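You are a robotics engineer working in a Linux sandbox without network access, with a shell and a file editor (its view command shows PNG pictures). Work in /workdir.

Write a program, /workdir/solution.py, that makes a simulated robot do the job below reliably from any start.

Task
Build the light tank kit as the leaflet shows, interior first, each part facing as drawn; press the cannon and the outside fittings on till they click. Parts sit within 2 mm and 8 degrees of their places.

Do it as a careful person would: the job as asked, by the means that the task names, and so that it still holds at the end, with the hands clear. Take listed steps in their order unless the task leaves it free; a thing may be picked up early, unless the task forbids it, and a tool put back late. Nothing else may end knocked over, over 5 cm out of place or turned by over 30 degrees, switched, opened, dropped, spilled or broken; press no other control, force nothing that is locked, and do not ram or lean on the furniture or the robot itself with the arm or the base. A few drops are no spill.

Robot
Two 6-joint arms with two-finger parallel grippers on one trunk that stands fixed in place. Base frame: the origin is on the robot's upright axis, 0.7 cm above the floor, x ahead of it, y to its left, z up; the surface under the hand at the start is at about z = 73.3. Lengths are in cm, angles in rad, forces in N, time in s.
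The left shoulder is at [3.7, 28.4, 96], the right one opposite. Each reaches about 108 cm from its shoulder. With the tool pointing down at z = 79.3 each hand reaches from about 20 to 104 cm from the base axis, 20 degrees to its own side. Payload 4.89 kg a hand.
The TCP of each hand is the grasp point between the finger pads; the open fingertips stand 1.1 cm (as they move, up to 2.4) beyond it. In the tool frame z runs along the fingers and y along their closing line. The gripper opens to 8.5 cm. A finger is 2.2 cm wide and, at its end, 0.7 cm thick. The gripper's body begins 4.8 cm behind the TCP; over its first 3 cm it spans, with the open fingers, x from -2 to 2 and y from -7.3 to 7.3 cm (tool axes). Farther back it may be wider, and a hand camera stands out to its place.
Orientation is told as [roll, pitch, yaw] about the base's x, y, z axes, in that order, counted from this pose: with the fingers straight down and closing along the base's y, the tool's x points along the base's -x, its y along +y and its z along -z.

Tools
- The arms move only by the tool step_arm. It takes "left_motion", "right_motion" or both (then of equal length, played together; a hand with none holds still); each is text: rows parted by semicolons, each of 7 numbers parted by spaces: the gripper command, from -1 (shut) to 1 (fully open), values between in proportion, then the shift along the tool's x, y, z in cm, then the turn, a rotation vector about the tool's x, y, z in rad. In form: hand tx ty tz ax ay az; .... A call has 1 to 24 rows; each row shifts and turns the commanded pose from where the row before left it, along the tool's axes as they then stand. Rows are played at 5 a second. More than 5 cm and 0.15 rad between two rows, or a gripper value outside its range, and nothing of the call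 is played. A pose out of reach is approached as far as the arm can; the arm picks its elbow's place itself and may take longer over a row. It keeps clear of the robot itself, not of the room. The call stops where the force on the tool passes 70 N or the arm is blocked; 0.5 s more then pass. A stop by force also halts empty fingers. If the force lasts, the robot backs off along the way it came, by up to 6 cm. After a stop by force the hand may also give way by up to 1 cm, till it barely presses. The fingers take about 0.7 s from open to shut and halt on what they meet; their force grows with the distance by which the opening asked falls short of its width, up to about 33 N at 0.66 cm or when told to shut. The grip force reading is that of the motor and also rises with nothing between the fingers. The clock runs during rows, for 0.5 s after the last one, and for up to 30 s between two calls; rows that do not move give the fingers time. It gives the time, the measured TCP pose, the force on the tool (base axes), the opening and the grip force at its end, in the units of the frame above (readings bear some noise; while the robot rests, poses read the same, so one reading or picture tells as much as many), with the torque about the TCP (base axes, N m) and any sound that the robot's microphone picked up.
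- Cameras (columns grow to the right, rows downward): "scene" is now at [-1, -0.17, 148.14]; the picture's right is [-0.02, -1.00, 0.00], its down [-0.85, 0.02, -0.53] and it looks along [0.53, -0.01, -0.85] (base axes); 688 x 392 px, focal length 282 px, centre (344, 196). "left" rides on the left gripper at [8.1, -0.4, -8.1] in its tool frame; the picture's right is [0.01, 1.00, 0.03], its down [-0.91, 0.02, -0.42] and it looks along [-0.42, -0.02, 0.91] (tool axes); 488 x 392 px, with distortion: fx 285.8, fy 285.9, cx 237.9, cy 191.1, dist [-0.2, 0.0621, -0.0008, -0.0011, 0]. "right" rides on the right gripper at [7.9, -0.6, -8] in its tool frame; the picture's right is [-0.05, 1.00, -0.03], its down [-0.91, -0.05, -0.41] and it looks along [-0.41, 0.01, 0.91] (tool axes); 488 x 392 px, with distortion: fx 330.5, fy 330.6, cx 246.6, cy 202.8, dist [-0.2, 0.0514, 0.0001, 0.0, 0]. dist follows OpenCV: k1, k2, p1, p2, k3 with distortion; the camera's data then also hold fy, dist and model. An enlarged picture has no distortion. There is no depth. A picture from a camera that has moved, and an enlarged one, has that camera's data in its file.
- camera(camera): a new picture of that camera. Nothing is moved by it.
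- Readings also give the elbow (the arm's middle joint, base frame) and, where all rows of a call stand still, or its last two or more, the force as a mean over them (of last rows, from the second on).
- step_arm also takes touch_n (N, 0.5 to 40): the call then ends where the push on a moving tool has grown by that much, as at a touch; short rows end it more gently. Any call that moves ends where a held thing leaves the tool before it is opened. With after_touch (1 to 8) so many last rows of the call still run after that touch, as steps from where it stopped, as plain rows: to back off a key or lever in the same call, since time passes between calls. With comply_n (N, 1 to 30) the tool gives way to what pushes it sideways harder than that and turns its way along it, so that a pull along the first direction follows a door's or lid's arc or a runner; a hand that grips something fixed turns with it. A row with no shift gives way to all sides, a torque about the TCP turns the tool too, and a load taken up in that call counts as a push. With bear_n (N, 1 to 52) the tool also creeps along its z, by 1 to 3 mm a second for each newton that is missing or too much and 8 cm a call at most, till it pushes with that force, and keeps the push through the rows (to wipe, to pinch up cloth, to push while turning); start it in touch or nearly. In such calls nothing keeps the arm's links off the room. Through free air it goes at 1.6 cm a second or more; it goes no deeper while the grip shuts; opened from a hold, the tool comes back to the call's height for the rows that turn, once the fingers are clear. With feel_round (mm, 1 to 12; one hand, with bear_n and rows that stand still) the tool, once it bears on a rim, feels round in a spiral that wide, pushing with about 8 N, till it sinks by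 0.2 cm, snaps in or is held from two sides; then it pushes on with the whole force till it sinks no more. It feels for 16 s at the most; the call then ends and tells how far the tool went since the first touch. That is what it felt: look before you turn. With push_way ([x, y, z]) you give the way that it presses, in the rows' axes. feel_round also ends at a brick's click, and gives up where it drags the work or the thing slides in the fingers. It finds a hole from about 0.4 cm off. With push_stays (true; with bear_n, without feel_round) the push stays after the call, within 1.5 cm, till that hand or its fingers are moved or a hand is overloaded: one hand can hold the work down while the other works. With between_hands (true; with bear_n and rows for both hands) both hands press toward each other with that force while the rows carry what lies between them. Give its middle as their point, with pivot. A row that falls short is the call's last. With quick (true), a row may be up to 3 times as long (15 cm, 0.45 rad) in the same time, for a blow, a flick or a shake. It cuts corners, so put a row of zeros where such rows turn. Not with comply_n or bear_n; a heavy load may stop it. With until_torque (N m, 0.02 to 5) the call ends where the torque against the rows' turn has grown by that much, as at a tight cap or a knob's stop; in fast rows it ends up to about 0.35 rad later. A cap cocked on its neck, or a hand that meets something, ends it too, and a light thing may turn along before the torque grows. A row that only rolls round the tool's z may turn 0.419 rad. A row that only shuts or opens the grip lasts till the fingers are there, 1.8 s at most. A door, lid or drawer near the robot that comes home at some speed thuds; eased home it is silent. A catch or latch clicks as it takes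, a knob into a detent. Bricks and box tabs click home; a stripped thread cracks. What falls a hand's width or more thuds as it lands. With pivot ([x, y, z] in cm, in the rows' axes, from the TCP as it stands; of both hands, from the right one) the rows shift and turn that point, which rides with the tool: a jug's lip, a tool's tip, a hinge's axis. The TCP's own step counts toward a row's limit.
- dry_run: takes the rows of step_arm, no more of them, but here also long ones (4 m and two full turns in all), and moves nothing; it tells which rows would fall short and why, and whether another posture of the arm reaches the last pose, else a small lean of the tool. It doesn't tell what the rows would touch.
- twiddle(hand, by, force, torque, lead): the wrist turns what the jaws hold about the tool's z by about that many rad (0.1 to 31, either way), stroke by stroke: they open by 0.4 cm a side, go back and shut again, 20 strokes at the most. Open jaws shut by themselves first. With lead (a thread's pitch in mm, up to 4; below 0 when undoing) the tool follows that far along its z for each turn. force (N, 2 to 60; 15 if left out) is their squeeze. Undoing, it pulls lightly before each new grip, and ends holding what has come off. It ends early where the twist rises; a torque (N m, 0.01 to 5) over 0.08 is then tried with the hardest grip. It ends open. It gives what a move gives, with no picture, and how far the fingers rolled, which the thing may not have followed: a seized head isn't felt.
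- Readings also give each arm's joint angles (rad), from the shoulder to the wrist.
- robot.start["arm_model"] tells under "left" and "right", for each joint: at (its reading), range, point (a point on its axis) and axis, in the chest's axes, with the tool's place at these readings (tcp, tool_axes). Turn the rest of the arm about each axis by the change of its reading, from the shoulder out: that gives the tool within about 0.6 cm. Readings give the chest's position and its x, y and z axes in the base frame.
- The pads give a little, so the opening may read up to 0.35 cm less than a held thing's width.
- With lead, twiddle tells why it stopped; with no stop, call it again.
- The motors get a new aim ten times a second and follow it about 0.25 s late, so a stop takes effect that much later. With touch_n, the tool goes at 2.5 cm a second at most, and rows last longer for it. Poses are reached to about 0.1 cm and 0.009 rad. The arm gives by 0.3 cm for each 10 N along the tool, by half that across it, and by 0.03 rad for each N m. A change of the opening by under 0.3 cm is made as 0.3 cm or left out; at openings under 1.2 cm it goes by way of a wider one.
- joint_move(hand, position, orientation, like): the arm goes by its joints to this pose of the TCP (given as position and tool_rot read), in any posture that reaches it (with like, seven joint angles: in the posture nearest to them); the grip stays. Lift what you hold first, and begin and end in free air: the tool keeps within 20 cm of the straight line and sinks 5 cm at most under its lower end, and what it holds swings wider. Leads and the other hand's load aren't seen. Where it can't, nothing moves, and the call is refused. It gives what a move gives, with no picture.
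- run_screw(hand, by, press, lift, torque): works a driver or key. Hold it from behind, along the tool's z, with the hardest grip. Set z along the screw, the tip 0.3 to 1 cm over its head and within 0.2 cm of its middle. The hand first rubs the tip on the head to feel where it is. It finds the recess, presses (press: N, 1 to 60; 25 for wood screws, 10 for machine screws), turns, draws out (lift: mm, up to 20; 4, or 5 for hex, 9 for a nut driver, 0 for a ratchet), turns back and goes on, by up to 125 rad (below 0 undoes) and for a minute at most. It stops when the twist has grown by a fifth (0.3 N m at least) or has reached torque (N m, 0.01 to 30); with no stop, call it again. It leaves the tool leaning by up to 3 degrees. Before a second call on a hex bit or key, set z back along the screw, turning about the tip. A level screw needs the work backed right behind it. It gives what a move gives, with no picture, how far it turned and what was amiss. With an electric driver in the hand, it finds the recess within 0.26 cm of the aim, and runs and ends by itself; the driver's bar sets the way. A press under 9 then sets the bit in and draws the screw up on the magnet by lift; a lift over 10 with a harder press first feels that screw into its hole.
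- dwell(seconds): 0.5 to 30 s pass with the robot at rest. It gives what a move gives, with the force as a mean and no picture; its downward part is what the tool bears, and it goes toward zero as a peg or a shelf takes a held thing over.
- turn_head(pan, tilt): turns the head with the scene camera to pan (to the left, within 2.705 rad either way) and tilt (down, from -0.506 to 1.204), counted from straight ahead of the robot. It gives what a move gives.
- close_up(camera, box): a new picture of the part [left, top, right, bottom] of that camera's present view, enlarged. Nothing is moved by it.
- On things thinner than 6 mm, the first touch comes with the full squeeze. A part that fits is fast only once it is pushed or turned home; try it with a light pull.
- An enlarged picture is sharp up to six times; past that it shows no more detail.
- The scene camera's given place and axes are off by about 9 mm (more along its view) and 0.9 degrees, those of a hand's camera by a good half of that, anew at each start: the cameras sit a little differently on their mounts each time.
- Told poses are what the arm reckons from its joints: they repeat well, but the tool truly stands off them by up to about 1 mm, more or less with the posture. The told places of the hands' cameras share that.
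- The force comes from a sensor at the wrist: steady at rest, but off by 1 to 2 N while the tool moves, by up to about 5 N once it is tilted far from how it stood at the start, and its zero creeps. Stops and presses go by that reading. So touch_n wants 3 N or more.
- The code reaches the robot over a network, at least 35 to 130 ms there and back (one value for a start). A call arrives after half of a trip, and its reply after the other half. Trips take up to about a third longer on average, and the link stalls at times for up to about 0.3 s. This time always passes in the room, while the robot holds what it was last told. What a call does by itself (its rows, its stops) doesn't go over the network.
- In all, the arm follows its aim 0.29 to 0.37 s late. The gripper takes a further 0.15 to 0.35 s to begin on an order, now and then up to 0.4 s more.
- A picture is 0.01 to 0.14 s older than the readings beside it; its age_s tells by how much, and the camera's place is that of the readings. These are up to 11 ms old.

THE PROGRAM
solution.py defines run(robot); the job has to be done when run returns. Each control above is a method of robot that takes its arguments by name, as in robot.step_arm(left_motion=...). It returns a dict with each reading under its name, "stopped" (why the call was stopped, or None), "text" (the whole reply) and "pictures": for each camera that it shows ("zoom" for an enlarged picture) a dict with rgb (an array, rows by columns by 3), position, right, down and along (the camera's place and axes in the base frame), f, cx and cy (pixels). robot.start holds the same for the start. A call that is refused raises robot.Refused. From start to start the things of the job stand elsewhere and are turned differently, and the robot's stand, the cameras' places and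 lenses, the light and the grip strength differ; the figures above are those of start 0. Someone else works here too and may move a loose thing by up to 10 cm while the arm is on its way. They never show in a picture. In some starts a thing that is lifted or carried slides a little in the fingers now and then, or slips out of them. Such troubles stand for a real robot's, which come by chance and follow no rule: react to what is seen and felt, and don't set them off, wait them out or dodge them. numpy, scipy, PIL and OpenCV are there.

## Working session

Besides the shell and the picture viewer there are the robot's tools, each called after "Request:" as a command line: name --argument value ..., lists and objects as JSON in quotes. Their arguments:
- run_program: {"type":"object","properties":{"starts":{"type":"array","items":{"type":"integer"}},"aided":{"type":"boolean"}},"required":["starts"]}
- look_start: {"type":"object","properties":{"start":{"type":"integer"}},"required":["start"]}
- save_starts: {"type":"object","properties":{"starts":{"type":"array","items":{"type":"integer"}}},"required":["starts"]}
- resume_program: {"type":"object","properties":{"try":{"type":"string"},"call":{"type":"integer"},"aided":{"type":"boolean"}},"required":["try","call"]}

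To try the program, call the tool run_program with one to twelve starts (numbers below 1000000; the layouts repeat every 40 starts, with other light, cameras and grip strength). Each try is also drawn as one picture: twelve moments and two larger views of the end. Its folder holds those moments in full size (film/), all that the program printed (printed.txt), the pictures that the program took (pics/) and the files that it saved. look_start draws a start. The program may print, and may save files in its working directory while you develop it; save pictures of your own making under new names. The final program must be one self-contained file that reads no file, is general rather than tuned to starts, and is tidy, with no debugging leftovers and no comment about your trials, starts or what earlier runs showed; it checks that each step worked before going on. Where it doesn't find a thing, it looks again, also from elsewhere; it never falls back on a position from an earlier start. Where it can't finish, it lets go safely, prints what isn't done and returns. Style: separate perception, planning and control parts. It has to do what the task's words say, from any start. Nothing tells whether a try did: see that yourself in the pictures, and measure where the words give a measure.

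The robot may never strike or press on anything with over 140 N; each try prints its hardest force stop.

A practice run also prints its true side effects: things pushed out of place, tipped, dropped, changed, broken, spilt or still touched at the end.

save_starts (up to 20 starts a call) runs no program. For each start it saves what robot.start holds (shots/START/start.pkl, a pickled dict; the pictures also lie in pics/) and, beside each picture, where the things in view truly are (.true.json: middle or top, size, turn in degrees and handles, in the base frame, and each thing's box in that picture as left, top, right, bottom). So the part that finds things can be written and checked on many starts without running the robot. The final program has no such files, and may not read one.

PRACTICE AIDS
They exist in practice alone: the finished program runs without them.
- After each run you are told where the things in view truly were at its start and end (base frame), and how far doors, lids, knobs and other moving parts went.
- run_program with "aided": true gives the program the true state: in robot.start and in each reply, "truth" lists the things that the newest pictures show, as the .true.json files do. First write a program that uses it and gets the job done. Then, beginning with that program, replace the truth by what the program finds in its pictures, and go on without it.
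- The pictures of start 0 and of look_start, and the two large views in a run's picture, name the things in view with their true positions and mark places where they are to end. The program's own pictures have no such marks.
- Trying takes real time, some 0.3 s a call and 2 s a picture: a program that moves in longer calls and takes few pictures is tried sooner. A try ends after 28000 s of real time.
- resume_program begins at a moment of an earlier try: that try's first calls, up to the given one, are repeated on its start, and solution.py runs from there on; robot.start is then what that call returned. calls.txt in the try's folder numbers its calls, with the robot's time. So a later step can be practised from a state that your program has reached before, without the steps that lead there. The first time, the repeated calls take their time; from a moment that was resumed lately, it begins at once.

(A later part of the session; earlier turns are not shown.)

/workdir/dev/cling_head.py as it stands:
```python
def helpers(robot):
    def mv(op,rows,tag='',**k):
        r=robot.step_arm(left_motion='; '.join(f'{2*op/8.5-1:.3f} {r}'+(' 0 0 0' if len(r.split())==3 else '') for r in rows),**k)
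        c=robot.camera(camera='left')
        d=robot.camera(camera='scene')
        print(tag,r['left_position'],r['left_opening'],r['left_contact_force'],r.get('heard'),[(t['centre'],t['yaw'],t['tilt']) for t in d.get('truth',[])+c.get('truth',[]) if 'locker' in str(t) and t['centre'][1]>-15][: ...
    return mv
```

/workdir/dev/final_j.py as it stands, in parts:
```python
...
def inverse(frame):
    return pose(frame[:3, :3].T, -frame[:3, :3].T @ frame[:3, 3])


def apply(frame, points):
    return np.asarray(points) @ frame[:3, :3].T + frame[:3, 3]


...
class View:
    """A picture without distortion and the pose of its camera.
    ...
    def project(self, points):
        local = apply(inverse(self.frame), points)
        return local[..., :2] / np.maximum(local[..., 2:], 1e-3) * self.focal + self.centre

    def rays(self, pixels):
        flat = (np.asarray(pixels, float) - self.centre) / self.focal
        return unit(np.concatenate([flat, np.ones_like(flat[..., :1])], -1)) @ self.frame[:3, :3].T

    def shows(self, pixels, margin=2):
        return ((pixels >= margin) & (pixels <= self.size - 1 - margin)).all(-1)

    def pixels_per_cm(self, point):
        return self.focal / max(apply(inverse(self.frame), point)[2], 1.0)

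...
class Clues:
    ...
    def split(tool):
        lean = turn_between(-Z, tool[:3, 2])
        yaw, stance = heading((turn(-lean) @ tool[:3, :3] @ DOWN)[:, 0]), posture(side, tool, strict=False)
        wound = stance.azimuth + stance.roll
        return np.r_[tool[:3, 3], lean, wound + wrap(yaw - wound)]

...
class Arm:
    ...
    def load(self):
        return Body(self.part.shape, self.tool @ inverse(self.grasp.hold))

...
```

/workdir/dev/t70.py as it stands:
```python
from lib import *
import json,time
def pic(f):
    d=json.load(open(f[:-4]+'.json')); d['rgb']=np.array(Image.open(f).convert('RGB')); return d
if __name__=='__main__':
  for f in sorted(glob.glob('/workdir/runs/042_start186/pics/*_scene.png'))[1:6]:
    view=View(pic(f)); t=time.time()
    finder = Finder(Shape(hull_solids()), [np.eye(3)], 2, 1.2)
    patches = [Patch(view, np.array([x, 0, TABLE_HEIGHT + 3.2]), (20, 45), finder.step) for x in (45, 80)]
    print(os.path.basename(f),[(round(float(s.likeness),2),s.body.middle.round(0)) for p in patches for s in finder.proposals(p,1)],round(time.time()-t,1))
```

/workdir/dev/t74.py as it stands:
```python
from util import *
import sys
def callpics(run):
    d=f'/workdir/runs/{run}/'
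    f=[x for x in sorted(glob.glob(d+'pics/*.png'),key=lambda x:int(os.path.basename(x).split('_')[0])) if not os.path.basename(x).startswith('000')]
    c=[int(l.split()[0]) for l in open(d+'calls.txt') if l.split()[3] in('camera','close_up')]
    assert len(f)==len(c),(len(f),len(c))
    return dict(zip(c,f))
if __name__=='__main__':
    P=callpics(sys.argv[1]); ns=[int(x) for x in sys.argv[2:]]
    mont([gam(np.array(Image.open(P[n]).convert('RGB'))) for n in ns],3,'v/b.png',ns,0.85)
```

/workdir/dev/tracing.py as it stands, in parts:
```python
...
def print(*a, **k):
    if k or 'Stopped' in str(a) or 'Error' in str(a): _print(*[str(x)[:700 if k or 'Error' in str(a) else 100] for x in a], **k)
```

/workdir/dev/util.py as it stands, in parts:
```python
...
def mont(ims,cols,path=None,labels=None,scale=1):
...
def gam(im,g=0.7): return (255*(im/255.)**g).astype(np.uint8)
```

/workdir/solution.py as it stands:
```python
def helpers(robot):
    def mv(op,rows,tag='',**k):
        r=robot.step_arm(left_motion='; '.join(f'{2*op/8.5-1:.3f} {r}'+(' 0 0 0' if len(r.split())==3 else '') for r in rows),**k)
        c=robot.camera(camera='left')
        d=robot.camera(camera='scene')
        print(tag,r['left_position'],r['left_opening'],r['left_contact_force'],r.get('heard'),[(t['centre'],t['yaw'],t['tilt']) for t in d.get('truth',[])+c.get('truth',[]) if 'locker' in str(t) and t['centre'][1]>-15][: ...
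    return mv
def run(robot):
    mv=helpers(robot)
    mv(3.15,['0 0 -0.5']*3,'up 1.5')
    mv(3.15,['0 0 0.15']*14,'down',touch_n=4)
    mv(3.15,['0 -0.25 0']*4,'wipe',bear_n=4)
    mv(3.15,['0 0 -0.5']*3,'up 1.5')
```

```bash
cd /workdir; cat dev/cling_head.py - > solution.py <<'E'
def run(robot):
    mv=helpers(robot)
    print([(t['name'],t['size']) for t in robot.camera(camera='scene')['truth'] if 'hull' in t['name']])
    mv(3.15,['0 0 0.15']*4,'down',touch_n=4)
    mv(3.15,['0 0 0']*5+['0 -0.25 0']*4,'wipe',bear_n=14)
    mv(3.15,['0 0 -0.5']*4,'up 2')
E
cd dev; sed -n 1,58p src/d_kit.py; python - <<'E'
import json,glob,collections
S=collections.defaultdict(list)
for d in glob.glob('/workdir/shots/*'):
    for f in glob.glob(d+'/pics/*scene*.true.json'):
        t=json.load(open(f)); t=t if isinstance(t,list) else t.get('things',t)
        for x in t:
            if 'hull' in x['name']: S[max(x['size'])].append(int(d.split('/')[-1]))
for k in sorted(S): print(k,sorted(S[k]))
E
```

```text
# How each paint looks from above, against the kit's green, as logarithms of red over green,
# blue over green and brightness.
PAINTS = {'green': (0, 0, 0), 'black': (0.05, 0.25, -0.55), 'blue': (-0.18, 0.52, 0.03),
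          'brass': (0.37, -0.85, 0), 'glass': (0.05, 0.25, 0.5), 'grey': (0.04, 0.32, 0.27),
          'iron': (0.14, 0.26, -0.5), 'leather': (0.35, 0.16, -0.25), 'lining': (0.1, 0.2, 0.25),
          'primer': (0.51, 0.2, -0.3), 'red': (0.76, 0.17, -0.33), 'rust': (0.45, 0.05, -0.25),
          'steel': (0.07, 0.3, 0.1), 'tan': (0.2, -0.07, 0.35), 'track': (0.07, 0.15, -0.8),
          'orange': (0.47, -0.38, 0), 'paper': (0.05, 0.33, 0.9)}


@dataclass(frozen=True)
class Kind:
    """A kind of part. Its seats are places in the hull's frame, where it faces as the hull does."""
    name: str
    solids: callable
    seats: tuple
    symmetry: int = 1     # in how many turns about its upright axis it looks the same
    clicks_onto: str = ''
    rivets: tuple = ()    # the first and last rivet's x, where only they show which way it faces

    @property
    def clicks(self):
        return bool(self.clicks_onto)

    @property
    def interior(self):
        return self.seats[0][2] == FLOOR


# The heights of the hull's floor and rim, of the decks' top and of the turret's roof.
FLOOR, RIM, DECKS, ROOF = 1.65, 4.4, 6.2, 8.9
# In the leaflet's order of steps.
KINDS = (Kind('gearbox', gearbox_solids, ((8.7, 0, FLOOR),), symmetry=2),
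         Kind('seat', seat_solids, ((5.5, 0, FLOOR),)),
         Kind('shell bin', shell_bin_solids, ((1.5, 0, FLOOR),), symmetry=2),
         Kind('engine', engine_solids, ((-3.7, 0, FLOOR),), symmetry=2),
         Kind('radiator', radiator_solids, ((-7.3, 0, FLOOR),), symmetry=2),
         Kind('fuel cell', fuel_cell_solids, ((-9.3, 0, FLOOR),), symmetry=2),
         Kind('nose deck', nose_deck_solids, ((8.3, 0, RIM),)),
         Kind('turret deck', turret_deck_solids, ((2.4, 0, RIM),), rivets=(-2.1, 1.7)),
         Kind('exhaust deck', exhaust_deck_solids, ((-8.55, 0, RIM),)),
         Kind('grille deck', grille_deck_solids, ((-3.2, 0, RIM),), rivets=(-1.8, 1.4)),
         Kind('turret', turret_solids, ((2.5, 0, DECKS),)),
         Kind('cannon', cannon_solids, ((6.5, 0, DECKS + 0.6),), clicks_onto='turret'),
         Kind('searchlight', searchlight_solids, ((3.65, -1.7, ROOF),), clicks_onto='turret'),
         Kind('cupola', cupola_solids, ((1.3, 0.9, ROOF),), symmetry=8, clicks_onto='turret'),
         Kind('hatch', hatch_solids, ((8.8, 2.9, DECKS),), symmetry=12, clicks_onto='nose deck'),
         Kind('crate', crate_solids, ((2.4, 5.8, RIM), (2.4, -5.8, RIM)), symmetry=2, clicks_onto='hull'),
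         Kind('drum', drum_solids, ((-8.0, 5.8, RIM), (-8.0, -5.8, RIM)), symmetry=2, clicks_onto='hull'))


@dataclass(eq=False)
class Part:
    kind: Kind
    shape: Shape
    size: float           # over its nominal size
    seat: np.ndarray      # its pose in the hull's frame once it is built in
    body: Body = None     # where it lies loose, if that is known
22.4 [7, 22, 1007, 1022, 1047, 1062]
22.5 [39, 1039]
22.6 [18, 1018, 1058]
22.7 [30, 1030, 1070]
23.0 [35, 1035, 1075]
23.1 [23, 1023, 1063]
23.3 [20, 1020, 1060]
23.5 [1, 21, 27, 1001, 1021, 1027, 1041, 1061, 1067]
23.6 [6, 17, 37, 1006, 1017, 1037, 1046, 1057, 1077]
23.8 [28, 1028, 1068]
24.0 [14, 1014, 1054]
24.1 [2, 1002, 1042]
24.2 [19, 1019, 1059]
24.4 [12, 1012, 1052]
24.5 [5, 1005, 1045]
24.6 [25, 1025, 1065]
24.7 [4, 29, 1004, 1029, 1044, 1069]
25.2 [11, 32, 38, 1011, 1032, 1038, 1051, 1072, 1078]
25.3 [10, 13, 16, 1010, 1013, 1016, 1050, 1053, 1056]
25.4 [0, 3, 24, 1000, 1003, 1024, 1040, 1043, 1064]
25.5 [8, 15, 31, 1008, 1015, 1031, 1048, 1055, 1071]
25.7 [9, 34, 36, 1009, 1034, 1036, 1049, 1074, 1076]
26.2 [26, 33, 186, 1026, 1033, 1066, 1073]
```

Request:
resume_program --try "052_start209" --call 392 --aided true

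```text
start 209: the program ran to its end; ended at 891 s after 10 calls; force stops 0; side effects: tk locker0 is still touched; picture: runs/058_start209/film.png
truly, at the start (base frame, cm): tank lower hull middle [80.6, 8.1, 77.8], turned 100.0 degrees; model gearbox middle [82.4, 31.4, 76.9], turned 25.0 degrees; model seat middle [56.4, 29.5, 76.5], turned 180.0 degrees; shell bin middle [79.5, -38.1, 76.2], turned 162.0 degrees; model engine middle [87.0, -18.8, 77.0], turned 143.0 degrees; model radiator middle [64.9, -3.3, 77.0], turned 177.0 degrees; model fuel cell middle [84.4, 37.3, 76.9], turned -103.0 degrees; tank nose deck middle [77.6, -18.6, 76.4], turned -86.0 degrees; tank turret deck middle [89.8, -43.5, 75.5], turned -16.0 degrees; tank grille deck middle [77.1, -28.0, 76.1], turned 122.0 degrees; tank exhaust deck middle [74.8, 25.8, 76.5], turned 91.0 degrees; tank turret middle [73.9, 34.3, 76.8], turned -166.0 degrees; model cannon middle [66.9, 22.0, 76.1], turned 97.0 degrees; tank cupola middle [67.2, 6.7, 75.9], turned 118.0 degrees; model searchlight middle [69.8, -38.4, 75.4], turned -25.0 degrees; round tank hatch middle [57.1, 23.8, 74.9], turned 115.0 degrees
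truly, at the end (base frame, cm): tank lower hull middle [80.7, 8.1, 77.8], turned 100.0 degrees; tank nose deck middle [79.2, 16.4, 81.0], turned 100.0 degrees; tank turret deck middle [80.4, 10.2, 81.0], turned 100.0 degrees; tank grille deck middle [81.4, 4.4, 80.7], turned 100.0 degrees; tank exhaust deck middle [82.4, -1.2, 81.1], turned 101.0 degrees; tank turret middle [80.2, 11.3, 83.4], turned 101.0 degrees; tank cupola middle [79.6, 8.9, 85.4], turned 145.0 degrees; model locker middle [64.4, -0.2, 76.4], turned -45.0 degrees; model fuel drum middle [59.1, 7.1, 75.7], turned -155.0 degrees; model locker middle [88.4, -24.6, 75.9], turned -5.0 degrees; model fuel drum middle [88.9, -12.6, 76.0], turned 11.0 degrees; light tank board middle [75.7, 2.9, 74.7], turned -85.0 degrees; tank leaflet middle [105.3, 0.8, 87.5], turned -80.0 degrees
[('tank lower hull', [25.7, 14.5, 5.3])]
down [64.85, 0.22, 78.07] 3.13 [0.3, 0.1, 1.0] None [([64.4, -0.2, 76.0], -45.0, 3)]
wipe [64.15, -0.55, 77.59] 3.13 [-1.0, -0.5, 10.8] None [([64.3, -0.4, 76.2], -45.0, 17)]
up 2 [64.1, -0.51, 77.73] 3.03 [0.0, 0.4, -0.1] None [([64.4, -0.2, 76.4], -45.0, 13)]
```

```bash
cd /workdir/dev; cp final_j.py ../solution.py; cat ../runs/052_start215/printed.txt; awk '{printf "%s:%s%s ", $1, substr($4,1,2), (NF>4?"*":"")}' ../runs/052_start215/calls.txt | tail -c 1700; echo; grep -v "step_arm$\|close_up$\|camera$" ../runs/052_start215/calls.txt | tail
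```

```text
drum: the fingers did not get hold of it
turret: it has left its place
58:st 359:st 360:st 361:cl 362:st 363:cl 364:st 365:cl 366:st 367:cl 368:st 369:st 370:st 371:st 372:cl 373:st 374:cl 375:st 376:st 377:st 378:st 379:st 380:cl 381:st 382:st 383:cl 384:st 385:cl 386:st 387:cl 388:st 389:st 390:st 391:st 392:cl 393:st 394:cl 395:st 396:st 397:st 398:st 399:st 400:cl 401:st 402:cl 403:st 404:cl 405:st 406:cl 407:st 408:cl 409:st 410:cl 411:st 412:st 413:st 414:st 415:st 416:st 417:st 418:st 419:st 420:st 421:cl 422:st 423:cl 424:st 425:cl 426:st 427:st 428:st 429:cl 430:st 431:cl 432:st 433:st 434:st 435:st 436:st 437:st 438:st 439:st 440:st 441:cl 442:st 443:cl 444:st 445:cl 446:st 447:cl 448:st 449:cl 450:st 451:cl 452:st 453:st 454:st 455:st 456:st 457:st 458:cl 459:st 460:cl 461:st 462:cl 463:st 464:cl 465:st 466:st 467:cl 468:st 469:st 470:st 471:st 472:st 473:st 474:st 475:st 476:st 477:cl 478:st 479:cl 480:st 481:st 482:st 483:cl 484:st 485:cl 486:st 487:st 488:st 489:cl 490:st 491:st 492:st 493:st 494:st 495:st 496:ca 497:cl 498:cl 499:cl 500:cl 501:cl 502:cl 503:cl 504:cl 505:cl 506:cl 507:cl 508:st 509:st 510:cl 511:st 512:cl 513:st 514:st 515:cl 516:st 517:cl 518:st 519:cl 520:st 521:cl 522:st 523:cl 524:st 525:cl 526:st 527:st 528:cl 529:st 530:cl 531:st 532:st 533:cl 534:st 535:st 536:st 537:cl 538:st 539:cl 540:st 541:st 542:st 543:cl 544:st 545:st 546:cl 547:st 548:cl 549:st 550:st 551:cl 552:st 553:cl 554:st 555:st 556:cl 557:st 558:cl 559:st 560:cl 561:st 562:st 563:st 564:st 565:st 566:st 567:st 568:st 569:st 570:cl 571:st 572:cl 573:st 574:cl 575:st 576:cl 577:st 578:cl 579:st 580:st 581:st 582:cl 583:st 584:cl 585:st 586:st 587:st 588:st 589:st 590:st 591:st 592:st 593:st 594:st 595:cl 596:st 597:cl 598:st 599:cl 600:st 
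4 9.6 s turn_head
```

```bash
cd /workdir/dev; sed -n 483,497p ../runs/052_start215/calls.txt; python t74.py 052_start215 477 479 483 485 489 510 512 515 517
```

```text
483 1068.7 s close_up
484 1070.9 s step_arm
485 1071.0 s close_up
486 1077.2 s step_arm
487 1082.8 s step_arm
488 1085.2 s step_arm
489 1085.3 s close_up
490 1088.7 s step_arm
491 1090.8 s step_arm
492 1092.9 s step_arm
493 1098.7 s step_arm
494 1101.2 s step_arm
495 1103.0 s step_arm
496 1103.1 s camera
497 1103.2 s close_up
```

View /workdir/dev/v/b.png

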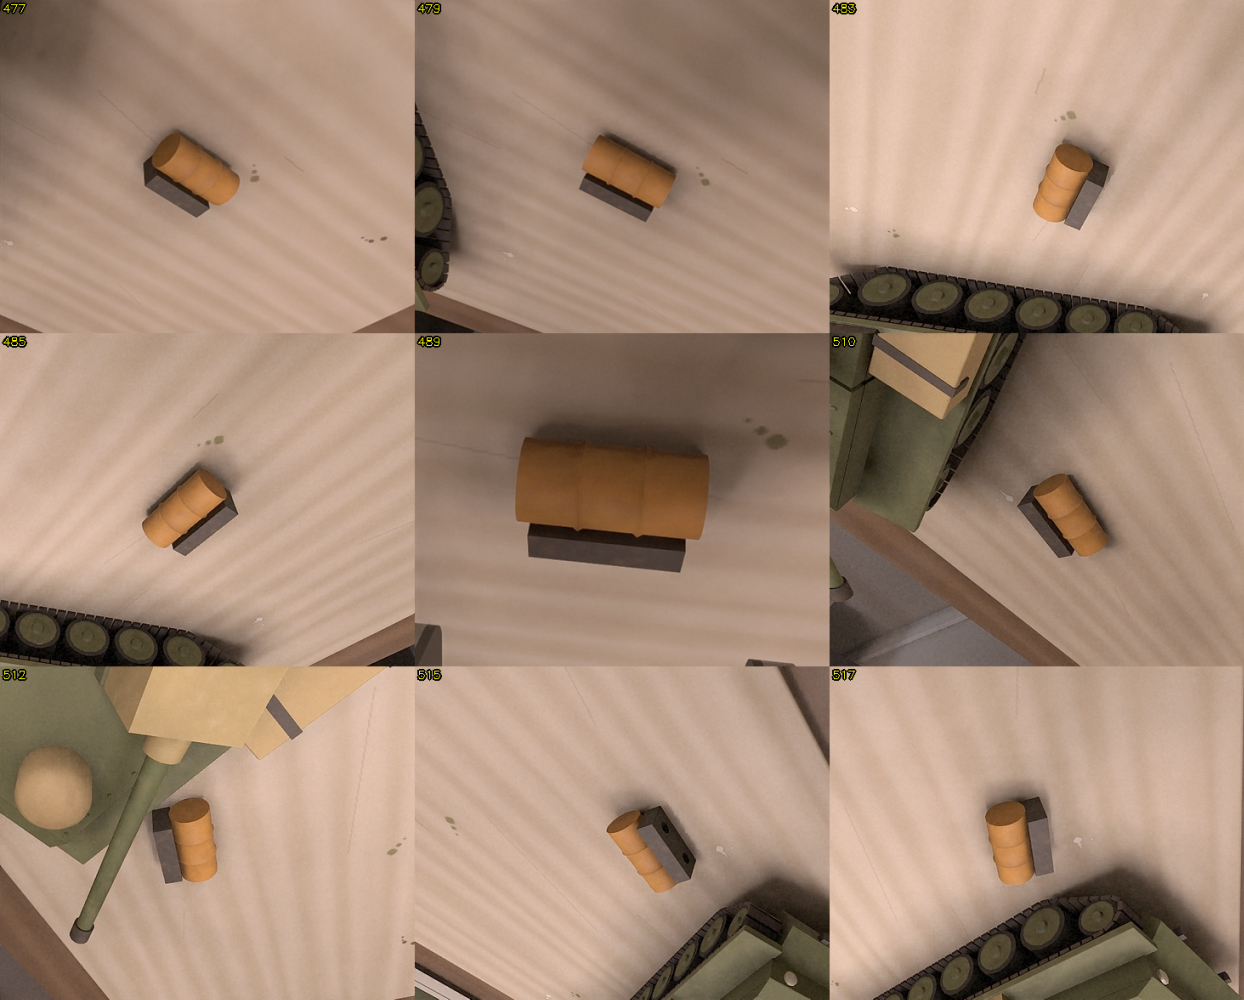

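```bash
cd /workdir/dev; cat > t78.py <<'E'
from t70 import *
from t74 import callpics
import sys
run=sys.argv[1]; P=callpics(run); spot=np.array(eval(sys.argv[2])); a,b=int(sys.argv[3]),int(sys.argv[4]); R=float(sys.argv[5]) if len(sys.argv)>5 else 9
ims=[];lab=[]
for n,f in P.items():
    if a<=n<=b:
        v=View(pic(f)); p=v.project(spot)
        if v.shows(p,-10) and apply(inverse(v.frame),spot)[2]>5:
            h=R*v.pixels_per_cm(spot); k=125/h
            ims.append(gam(cv2.warpAffine(v.rgb,np.array([[k,0,125-k*p[0]],[0,k,125-k*p[1]]]),(250,250)))); lab.append(n)
print(lab); mont(ims,6,'v/b.png',lab)
E
python t74.py 052_start215 519 521 523 525 528 530
```

```text
(no output)
```

View /workdir/dev/v/b.png

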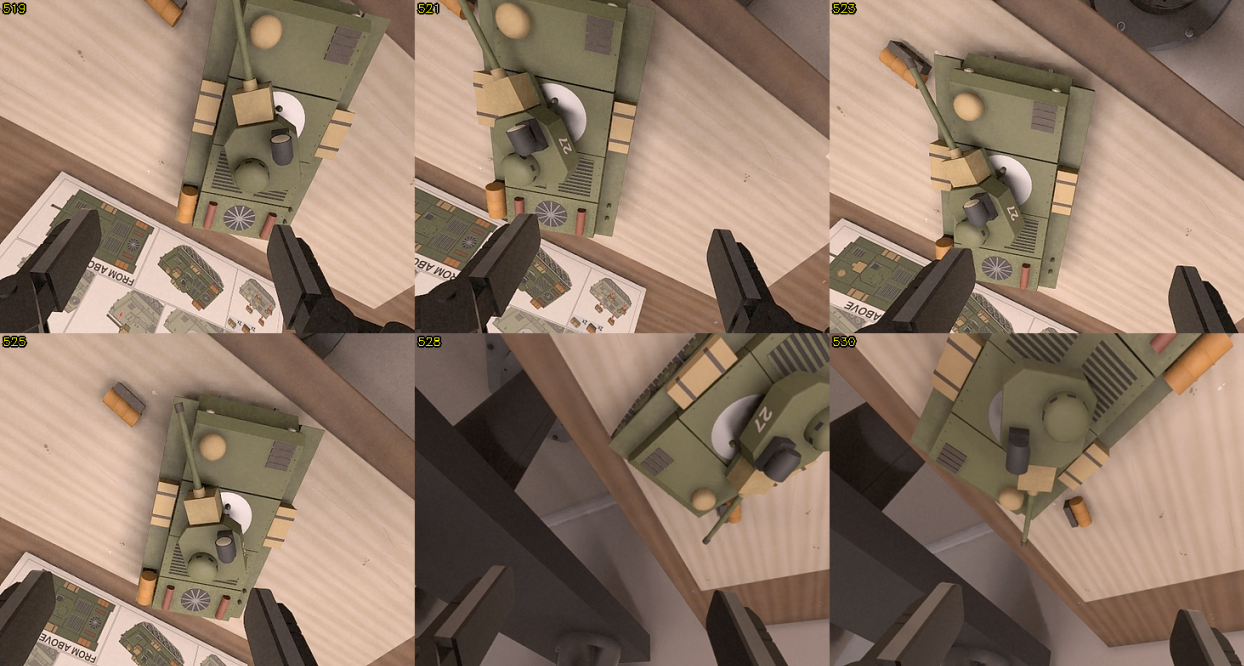

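```bash
cd /workdir/dev; python - <<'E'
from t70 import *
from t74 import callpics
P=callpics('052_start215')
v=View(pic(P[519])); r=v.rays([325,135]); print(v.eye+r*(81.0-v.eye[2])/r[2])
for n in (458,460,462,464,467,477,479,483,485,489,510):
    v=View(pic(P[n])); print(n,v.eye.round(1),v.frame[:3,2].round(2),v.frame[:3,0].round(2))
v=View(pic(P[489])); r=v.rays([240,190]); print('drum',v.eye+r*(76.0-v.eye[2])/r[2])
v=View(pic(P[517])); r=v.rays([220,210]); print('drum',v.eye+r*(75.0-v.eye[2])/r[2])
E
sed -n 449,483p ../runs/052_start215/calls.txt | tr '\n' ' '; python t74.py 052_start215 449 451 458 460 462 464 467 496
```

```text
[45.234 -1.427 81.   ]
458 [18.5 -8.8 87.8] [ 0.79 -0.45 -0.42] [ 0.46  0.88 -0.07]
460 [25.6  3.6 87.9] [ 0.79 -0.44 -0.43] [ 0.46  0.89 -0.08]
462 [35.8 -3.8 96.4] [-0.23 -0.41 -0.89] [ 0.9  -0.43 -0.04]
464 [ 48.3 -11.   96.4] [-0.23 -0.41 -0.89] [ 0.9  -0.43 -0.04]
467 [ 33.9 -20.6  88.3] [ 0.19  0.48 -0.86] [-0.96  0.29 -0.04]
477 [59.7 -4.8 93. ] [-0.62 -0.3  -0.73] [ 0.53 -0.84 -0.1 ]
479 [ 66.8 -17.4  92.8] [-0.62 -0.3  -0.73] [ 0.52 -0.85 -0.1 ]
483 [ 51.2 -33.5  92.5] [-0.38  0.64 -0.67] [-0.83 -0.55 -0.06]
485 [ 63.7 -26.4  92.6] [-0.37  0.64 -0.67] [-0.83 -0.55 -0.07]
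489 [ 63.2 -17.1  85. ] [-0.75  0.05 -0.66] [ 0.03 -0.99 -0.11]
510 [57.7 -7.1 92.5] [-0.36 -0.65 -0.67] [ 0.9  -0.43 -0.06]
drum [ 52.817 -17.107  76.   ]
drum [ 43.599 -15.155  75.   ]
449 982.5 s close_up 450 987.9 s step_arm 451 988.0 s close_up 452 991.5 s step_arm 453 993.4 s step_arm 454 995.5 s step_arm 455 997.3 s step_arm 456 1003.2 s step_arm 457 1004.1 s step_arm 458 1004.2 s close_up 459 1006.6 s step_arm 460 1006.7 s close_up 461 1012.5 s step_arm 462 1012.6 s close_up 463 1014.8 s step_arm 464 1014.9 s close_up 465 1022.5 s step_arm 466 1024.7 s step_arm 467 1024.8 s close_up 468 1027.8 s step_arm 469 1029.7 s step_arm 470 1034.8 s step_arm 471 1039.0 s step_arm 472 1040.7 s step_arm 473 1042.5 s step_arm 474 1047.0 s step_arm 475 1052.5 s step_arm 476 1053.7 s step_arm 477 1053.8 s close_up 478 1056.2 s step_arm 479 1056.3 s close_up 480 1062.6 s step_arm 481 1063.6 s step_arm 482 1068.5 s step_arm 483 1068.7 s close_up 
```

View /workdir/dev/v/b.png

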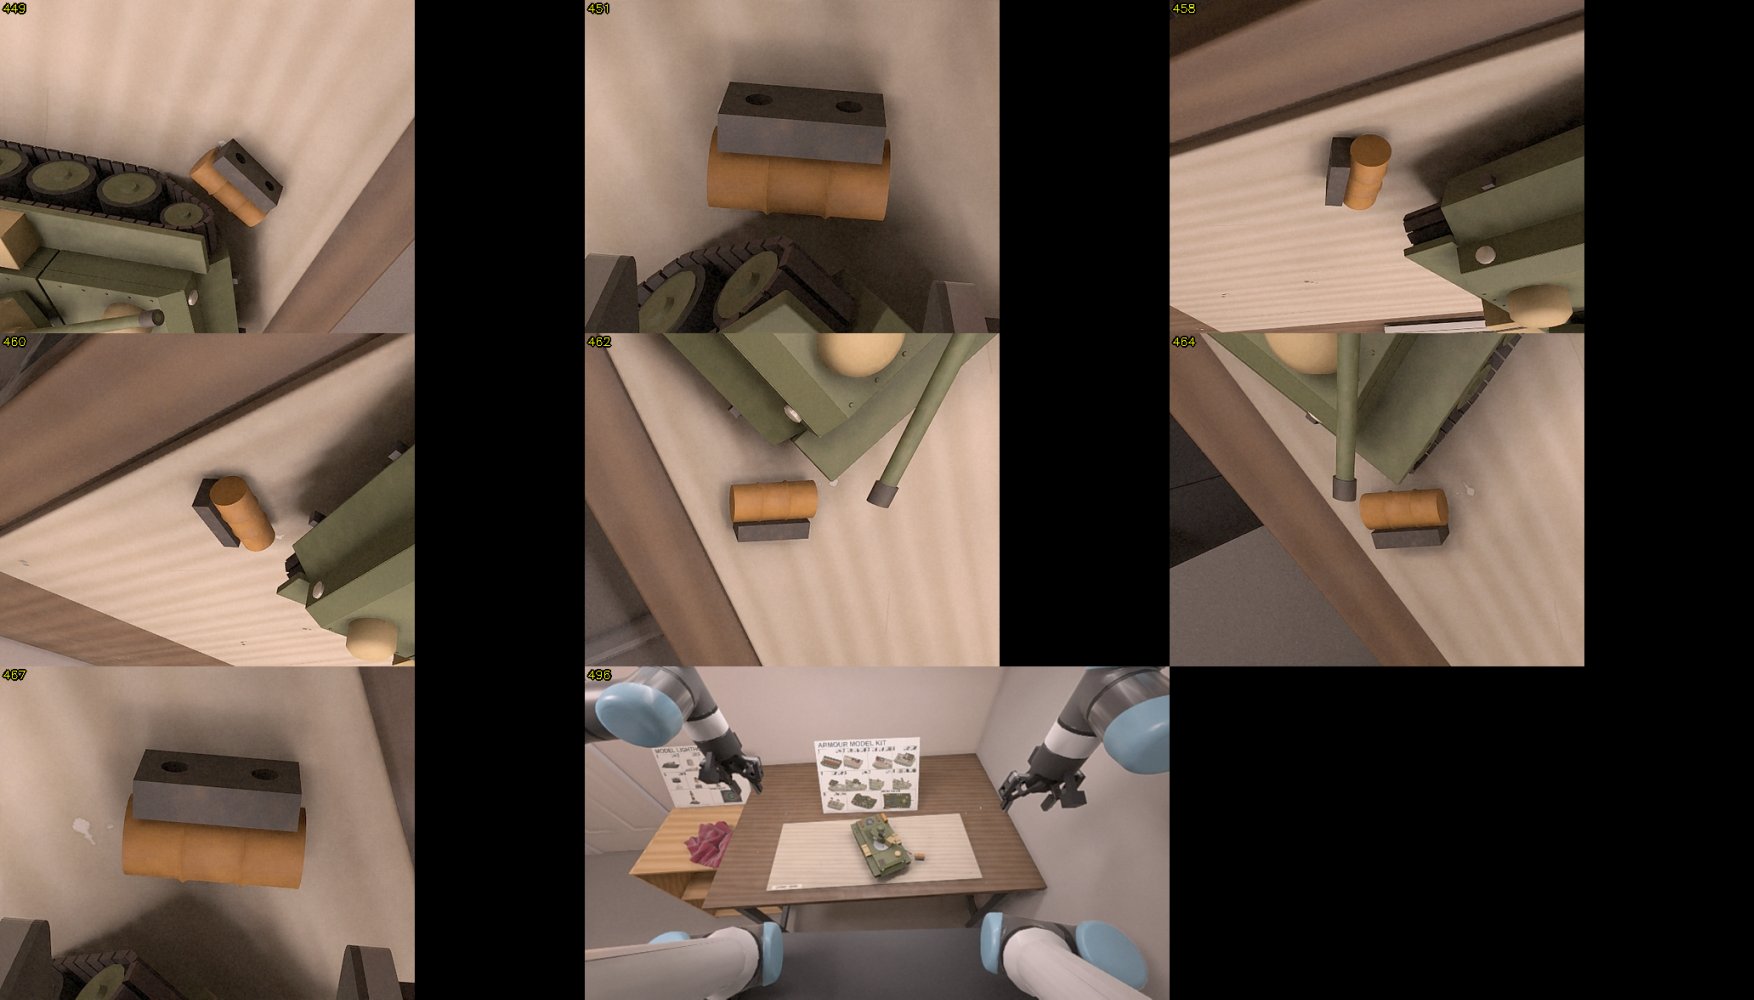

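```bash
cd /workdir/dev; sed -n 200,311p src/j_grasping.py; grep -n -A52 "^def route" src/i_motion.py; grep -n -A12 "^def can_approach\|^def approach\|^def is_overhung" src/*.py | cut -d- -f3-
```

```text
        def to_other_face(start, count=2):
            return self._staging(start, faces, places[:count], to_upright)

        return (to_upright(body, len(places)) or to_other_face(body, len(places))
                or self._staging(body, [as_it_lies], places[:2], to_other_face))

    def drag(self):
        """A pull that brings a part that can't be taken to where it can, or None.

        It is pulled in a grip if the fingers get round it, and else by its top.
        """
        body = self.part.body
        if self.can_take(body):
            return None
        touches = touching_poses(self.part, apply(body.pose, body.shape.centre_of_mass), self.world, self.hindrances)
        pulls = [(side, tool, 0, 0.3, None) for side, tool in touches]
        if grip := self._best(body, [body], False, lifts=False):
            pulls.insert(0, (grip.side, body.pose @ grip.grasp.hold, grip.opening, self.margin, grip))
        rooms = {thing: gap(body.skeleton, [thing], 0.6) - 0.2 for thing in self.things}
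        for length, angle in itertools.product((2, 3, 5, 8, 12), np.arange(16) * np.pi / 8):
            way = turn(Z * angle) @ X * length
            steps = [shift(step) for step in beads(0 * way, way, 1.0)]
            if all(gap(apply(step, body.skeleton), [thing], 0.6) > rooms[thing] for step in steps for thing in rooms) \
                    and self.world.table.is_near(body.points + way, np.array([-2, -2, 20])).all() \
                    and all(self.can_take(body.moved(step)) for step in steps[-2:]):
                for side, tool, opening, margin, grip in pulls:
                    if all(finger_gap(step @ tool, opening, opening, self.things) > margin
                           and strain(side, step @ tool, self.obstacles[side]) < np.inf for step in steps) \
                            and can_approach(steps[-1] @ tool, opening, self.world.tank, 0.4):
                        return Drag(self.part, side, tool, way, grip)
        return None


def grasp_likeness(tool, other):
    """How alike two tool poses are in their place, their closing line and their lean (0 to 1)."""
    between = inverse(tool) @ other
    return np.exp(-np.square(between[:3, 3]).sum()) * between[1, 1] ** 8 * (1 + between[2, 2] ** 8) / 2


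def roomy_opening(tool, opening, tank):
    """How wide the fingers may open on the tank, so that a part that clings to a pad comes free."""
    for _ in range(3):
        if finger_gap(shift(0.1 * Z) @ tool, opening + 0.4, opening + 1.1, [tank]) < 0.05 \
                or not can_approach(tool, opening + 0.4, tank, 0.4):
            break
        opening += 0.4
    return opening


def tip_height(body, grasp):
    """How far the fingertips stay over the lowest point of the body that they hold."""
    tips = [(side * 1.1, 0, fingertip(grasp.width)) for side in SIDES]
    return apply(body.pose @ grasp.hold, tips)[:, 2].min() - body.bottom


def laid_at(shape, rest, place):
    """The shape, resting in a given way, at a place and in each of eight headings."""
    foot = np.r_[(rest @ shape.middle)[:2], (shape.points @ rest[2]).min()]
    return [Body(shape, pose(turn(Z * k * np.pi / 4), place) @ pose(rest, -foot)) for k in range(8)]


def free_places(world, part, near, away_from=None, count=10):
    """Roomy places on the board or the table for a part, the handiest first."""
    def off_the_edge(rim):
        return world.board.is_near(spots, np.array([-rim, -rim, 5])) | ~world.board.is_near(spots, rim + 3)

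    table, radius = world.table, part.shape.radius
    spots = grid(*(np.arange(low, high, 1.0) for low, high in zip(table.shape.low[:2], table.shape.high[:2])))
    spots = apply(table.pose, spots.reshape(-1, 2) @ [X, Y])
    spots = spots[table.is_near(spots, np.array([-radius - 3.5, -radius - 3.5, 5])) & off_the_edge(0.55 * radius + 1)]
    if away_from:
        spots = spots[~away_from.is_near(spots, radius + 10)]
    spots[:, 2] = world.ground(spots)
    room = np.min([thing.distance(spots + Z * height, radius + 4)
                   for thing in world.things(without=part) for height in (0.6, 1.5, 4.0)], axis=0)
    handy = (world.tank.middle + [50, 0, world.level]) / 2
    cost = (0.1 * np.linalg.norm(spots - handy, axis=1) + 0.04 * np.linalg.norm(spots - near, axis=1)
            - room - 0.4 * world.tank.distance(spots + 4 * Z, 10) - off_the_edge(radius + 1))
    spots, places = spots[np.argsort(cost)][room[np.argsort(cost)] > 0.6 * radius + 1], []
    while len(spots) and len(places) < count:
        tool = pose(DOWN, spots[0] + 3 * Z)
        in_reach = any(strain(side, tool, [world.leaflet, *world.fixtures()]) < np.inf for side in OUTWARD)
        places += [tuple(spots[0])] * in_reach
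        spots = spots[np.linalg.norm(spots - spots[0], axis=1) > (6 if in_reach else 2)]
    return places


def next_move(part, world, hindrances):
    """The next step toward building a part in: a carry of it or of a part in its way, or a drag."""
    others = [other for other in world.parts if other.body and other is not part]
    others.sort(key=lambda other: gap(part.body.points, [other.body], 30))

    def carry(planner):
        return part.faced and planner.to_seat(part.body, 2.5 + part.moves) or planner.to_better_place()

    def move_or_clearing(plan, **manner):
        def move_without(count):
            emptier = replace(world, parts=[other for other in world.parts if other not in others[:count]])
            return plan(CarryPlanner(part, emptier, hindrances, **manner))

        move = move_without(0)
        if move or not others or not move_without(len(others)):
            return move
        clearings = (CarryPlanner(other, world, hindrances, **manner).to_better_place(part.body)
                     for other in reversed(others[:next(filter(move_without, itertools.count(1)))]))
        return next(filter(None, clearings), None)

    return (move_or_clearing(carry) or move_or_clearing(carry, hemmed_in=True) or move_or_clearing(CarryPlanner.drag)
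            or move_or_clearing(carry, hemmed_in=True, daring=True))


105:def route(side, start, goal, outline, world, other_arm, loaded=False):
106-    """Tool poses up over the kit, across and down to a goal, or None. A load is carried low and slowly.
107-
108-    The outline holds points of the fingers and their load, in the tool's frame.
109-    """
110-    obstacles = [world.leaflet, *world.fixtures(), *other_arm]
111-    stride = 2.0 if loaded else 3.5
112-
113-    def room(tool):
114-        stance = posture(side, tool)
115-        return min(arm_gap(stance, obstacles, 2.5), gap(apply(tool, outline), obstacles, 2.5)) if stance else -np.inf
116-
117-    first, last = (shift(-Z * min(headroom(side, tool, outline, world), 0)) @ tool for tool in (start, goal))
118-    hubs = [last[:3, 3], first[:3, 3]] + [(x, OUTWARD[side] * y, z) for z in (95, 106)
119-                                          for y in (15, 0, 30) for x in (38, 50, 30, 62)]
120-    detours = [[]] + [[pose(first[:3, :3], hub), pose(last[:3, :3], hub)] for hub in hubs] \
121-        + [[pose(DOWN, hub)] for hub in hubs]
122-    ample = max(min(room(first), room(last)) - 0.3, 0.5)
123-    ceilings = [min(start[2, 3], goal[2, 3])] * loaded + [np.inf]
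124-    for wanted, ceiling, detour in itertools.product((ample, 0.5), ceilings, detours):
125-        across = np.array([first, *glide_through(side, [first, *detour, last], stride)])
126-        heights = [max(tool[2, 3] - headroom(side, tool, outline, world), min(tool[2, 3], ceiling)) for tool in across]
127-        across[:, 2, 3] = maximum_filter1d(heights, 3)
128-        if all(room(tool) >= wanted for tool in across[1:-1]):
129-            return glide_through(side, [start, first, *across[1:-1], last, goal], 1.05 * stride)
130-    return None
131-
132-
133-def tool_turns(leans):
134-    """Tool rotations all round the compass, with the fingers leaning toward the camera's side."""
135-    return [turn(Z * yaw) @ DOWN @ turn(Y * lean) for lean in leans for yaw in np.arange(12) * np.pi / 6]
136-
137-
138-def aimed(rotation, target, aside, distance):
139-    """The tool pose from which its camera sees the target clear of the fingers."""
140-    return pose(rotation, target - rotation @ (CAMERA_PLACE + distance * unit([-0.3, aside, 1])))
141-
142-
143-def viewing_strain(side, tool, target, world, hindrances):
144-    """The strain of a pose for a look at a body, raised by what it can't see of it."""
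145-    things = [thing for thing in world.things() if thing is not target]
146-    cost = strain(side, tool, [*world.obstacles(), *hindrances[side]])
147-    if cost == np.inf or tool[2, 3] > HIGHEST or finger_gap(tool, WIDEST, WIDEST, world.obstacles(), 1.5) < 1.5:
148-        return np.inf
149-    points = target.skeleton[::max(len(target.skeleton) // 30, 1)]
150-    return cost + 6 * np.any([thing.hides(apply(tool, CAMERA_PLACE), points) for thing in things], axis=0).mean()
151-
152-
153-def stereo_viewpoints(target, world, hindrances, tools, looks):
154-    """An arm and two poses for looks at a body from two sides, unlike some earlier looks; or None."""
155-    def cost(side, pair):
156-        eye = np.mean([apply(tool, CAMERA_PLACE) for tool in pair], axis=0)
157-        return (max(viewing_strain(side, tool, target, world, hindrances) for tool in pair)
src/i_motion.py:27:def is_overhung(body, tank, margin):
    """Whether something that juts out from the tank is in the way of a body that goes up or comes down."""
    return gap(apply(tank.pose, tank.shape.underneath), [body], margin) < margin


src/i_motion.py:32:def can_approach(tool, opening, tank, margin):
    """Whether the fingers, on their way down to a pose, keep as clear of the tank as they end up."""
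    if not tank.is_near(tool[:3, 3], np.array([20, 20, np.inf])):
        return True
    fingers = [Body(gripper_shape(round(opening, 2)), approach(tool, lift)) for lift in beads(0, APPROACH, 1.6)]
    return (not any(is_overhung(each, tank, margin) for each in fingers)
            and finger_gap(tool, opening, opening, [tank], lifts=beads(0.4, APPROACH, 0.5))
            > 0.8 * finger_gap(tool, opening, opening, [tank]) - 0.02)


def limb_balls(stance):
    chains = [(beads(a, b, 2.0), radius) for a, b, radius in stance.limbs]
    return np.vstack([chain for chain, _ in chains]), np.concatenate([[r] * len(chain) for chain, r in chains])

src/i_motion.py:85:def approach(tool, height):
    """The pose some way above a grasp, from which the fingers come down beside the part."""
    return shift(height * unit(Z - tool[2, 1] * tool[:3, 1])) @ tool


def hover_offset(shape, seat, tank_shape):
    """Where a part waits over its seat, clear of its neighbours, as a shift in the hull's frame."""
    offsets = [X * ahead + Z * height for height in (1.1, 2.2) for ahead in (0, 0.3, -0.3)]
    return max(offsets, key=lambda offset: tank_shape.distance(apply(seat, shape.skeleton) + offset, 0.25).min())


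def headroom(side, tool, outline, world):
    """How far a hand stands over the height at which it safely passes the loose parts and, near it, the tank."""
```

```bash
cd /workdir; cat > solution.py <<'E'
def run(robot):
    s=robot.start
    print({k:v for k,v in s.items() if 'position' in k or 'rot' in k or 'opening' in k or 'contact' in k or k=='stopped'})
    for c in ('left','right','scene'):
        r=robot.camera(camera=c)
    robot.close_up(camera='scene',box=[300,150,440,260])
E
```

```text
(no output)
```

Request:
resume_program --try "052_start215" --call 455 --aided true

```text
start 215: the program ran to its end; ended at 998 s after 4 calls; force stops 0; side effects: the hand isn't clear of tk drum0; picture: runs/059_start215/film.png
truly, at the start (base frame, cm): tank lower hull middle [48.1, 0.0, 76.6], turned -157.0 degrees; model gearbox middle [58.4, 30.4, 75.7], turned 59.0 degrees; model seat middle [32.1, 37.2, 75.9], turned -174.0 degrees; shell bin middle [38.2, -23.7, 75.9], turned 179.0 degrees; model engine middle [63.5, -28.0, 75.8], turned -24.0 degrees; model radiator middle [58.6, 36.9, 75.8], turned -95.0 degrees; model fuel cell middle [32.0, -14.1, 74.9], turned -166.0 degrees; tank nose deck middle [49.0, 33.8, 75.2], turned -77.0 degrees; tank turret deck middle [48.8, 24.6, 75.2], turned 81.0 degrees; tank grille deck middle [47.8, -32.4, 74.9], turned -33.0 degrees; tank exhaust deck middle [49.5, -19.7, 75.3], turned 42.0 degrees; tank turret middle [39.3, -42.4, 74.8], turned -85.0 degrees; model cannon middle [39.4, 20.9, 74.9], turned 122.0 degrees; tank cupola middle [31.0, 17.7, 73.9], turned -165.0 degrees; model searchlight middle [61.0, -36.7, 74.2], turned 82.0 degrees; round tank hatch middle [45.8, 18.1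, 74.6], turned -10.0 degrees
truly, at the end (base frame, cm): tank lower hull middle [48.1, -0.1, 76.6], turned -157.0 degrees; tank nose deck middle [40.3, -3.3, 79.9], turned -157.0 degrees; tank turret deck middle [46.1, -0.9, 79.9], turned -157.0 degrees; tank grille deck middle [51.5, 1.4, 79.5], turned -157.0 degrees; tank exhaust deck middle [56.7, 3.6, 79.9], turned -157.0 degrees; tank turret middle [47.7, -1.6, 82.7], turned -130.0 degrees; model cannon middle [43.1, -7.0, 82.5], turned -130.0 degrees; tank cupola middle [50.3, -0.7, 84.3], turned -175.0 degrees; model searchlight middle [46.7, -1.0, 85.3], turned -130.0 degrees; round tank hatch middle [41.1, -6.3, 81.2], turned -57.0 degrees; model locker middle [48.4, -6.5, 79.4], turned -158.0 degrees; model fuel drum middle [37.6, -12.9, 74.9], turned 159.0 degrees; model locker middle [43.7, 4.7, 79.4], turned -157.0 degrees; model fuel drum middle [58.6, -2.3, 79.9], turned -157.0 degrees; light tank board middle [48.6, 2.6, 73.5], turned -88.0 degrees; tank leaflet middle [78.0, 3.7, 86.4], turned -90.0 degrees
{'stopped': None, 'left_position': [29.86, 39.95, 108.04], 'left_tool_rot': [0.0, -0.004, 0.002], 'left_contact_force': [-0.2, 0.5, 0.5], 'left_opening': 6.39, 'right_position': [37.66, -12.69, 76.85], 'right_tool_rot': [-0.007, -0.063, 1.196], 'right_contact_force': [1.3, -0.2, 0.3], 'right_opening': 4.88, 'chest position': [0.0, 0.0, 95.98]}
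```

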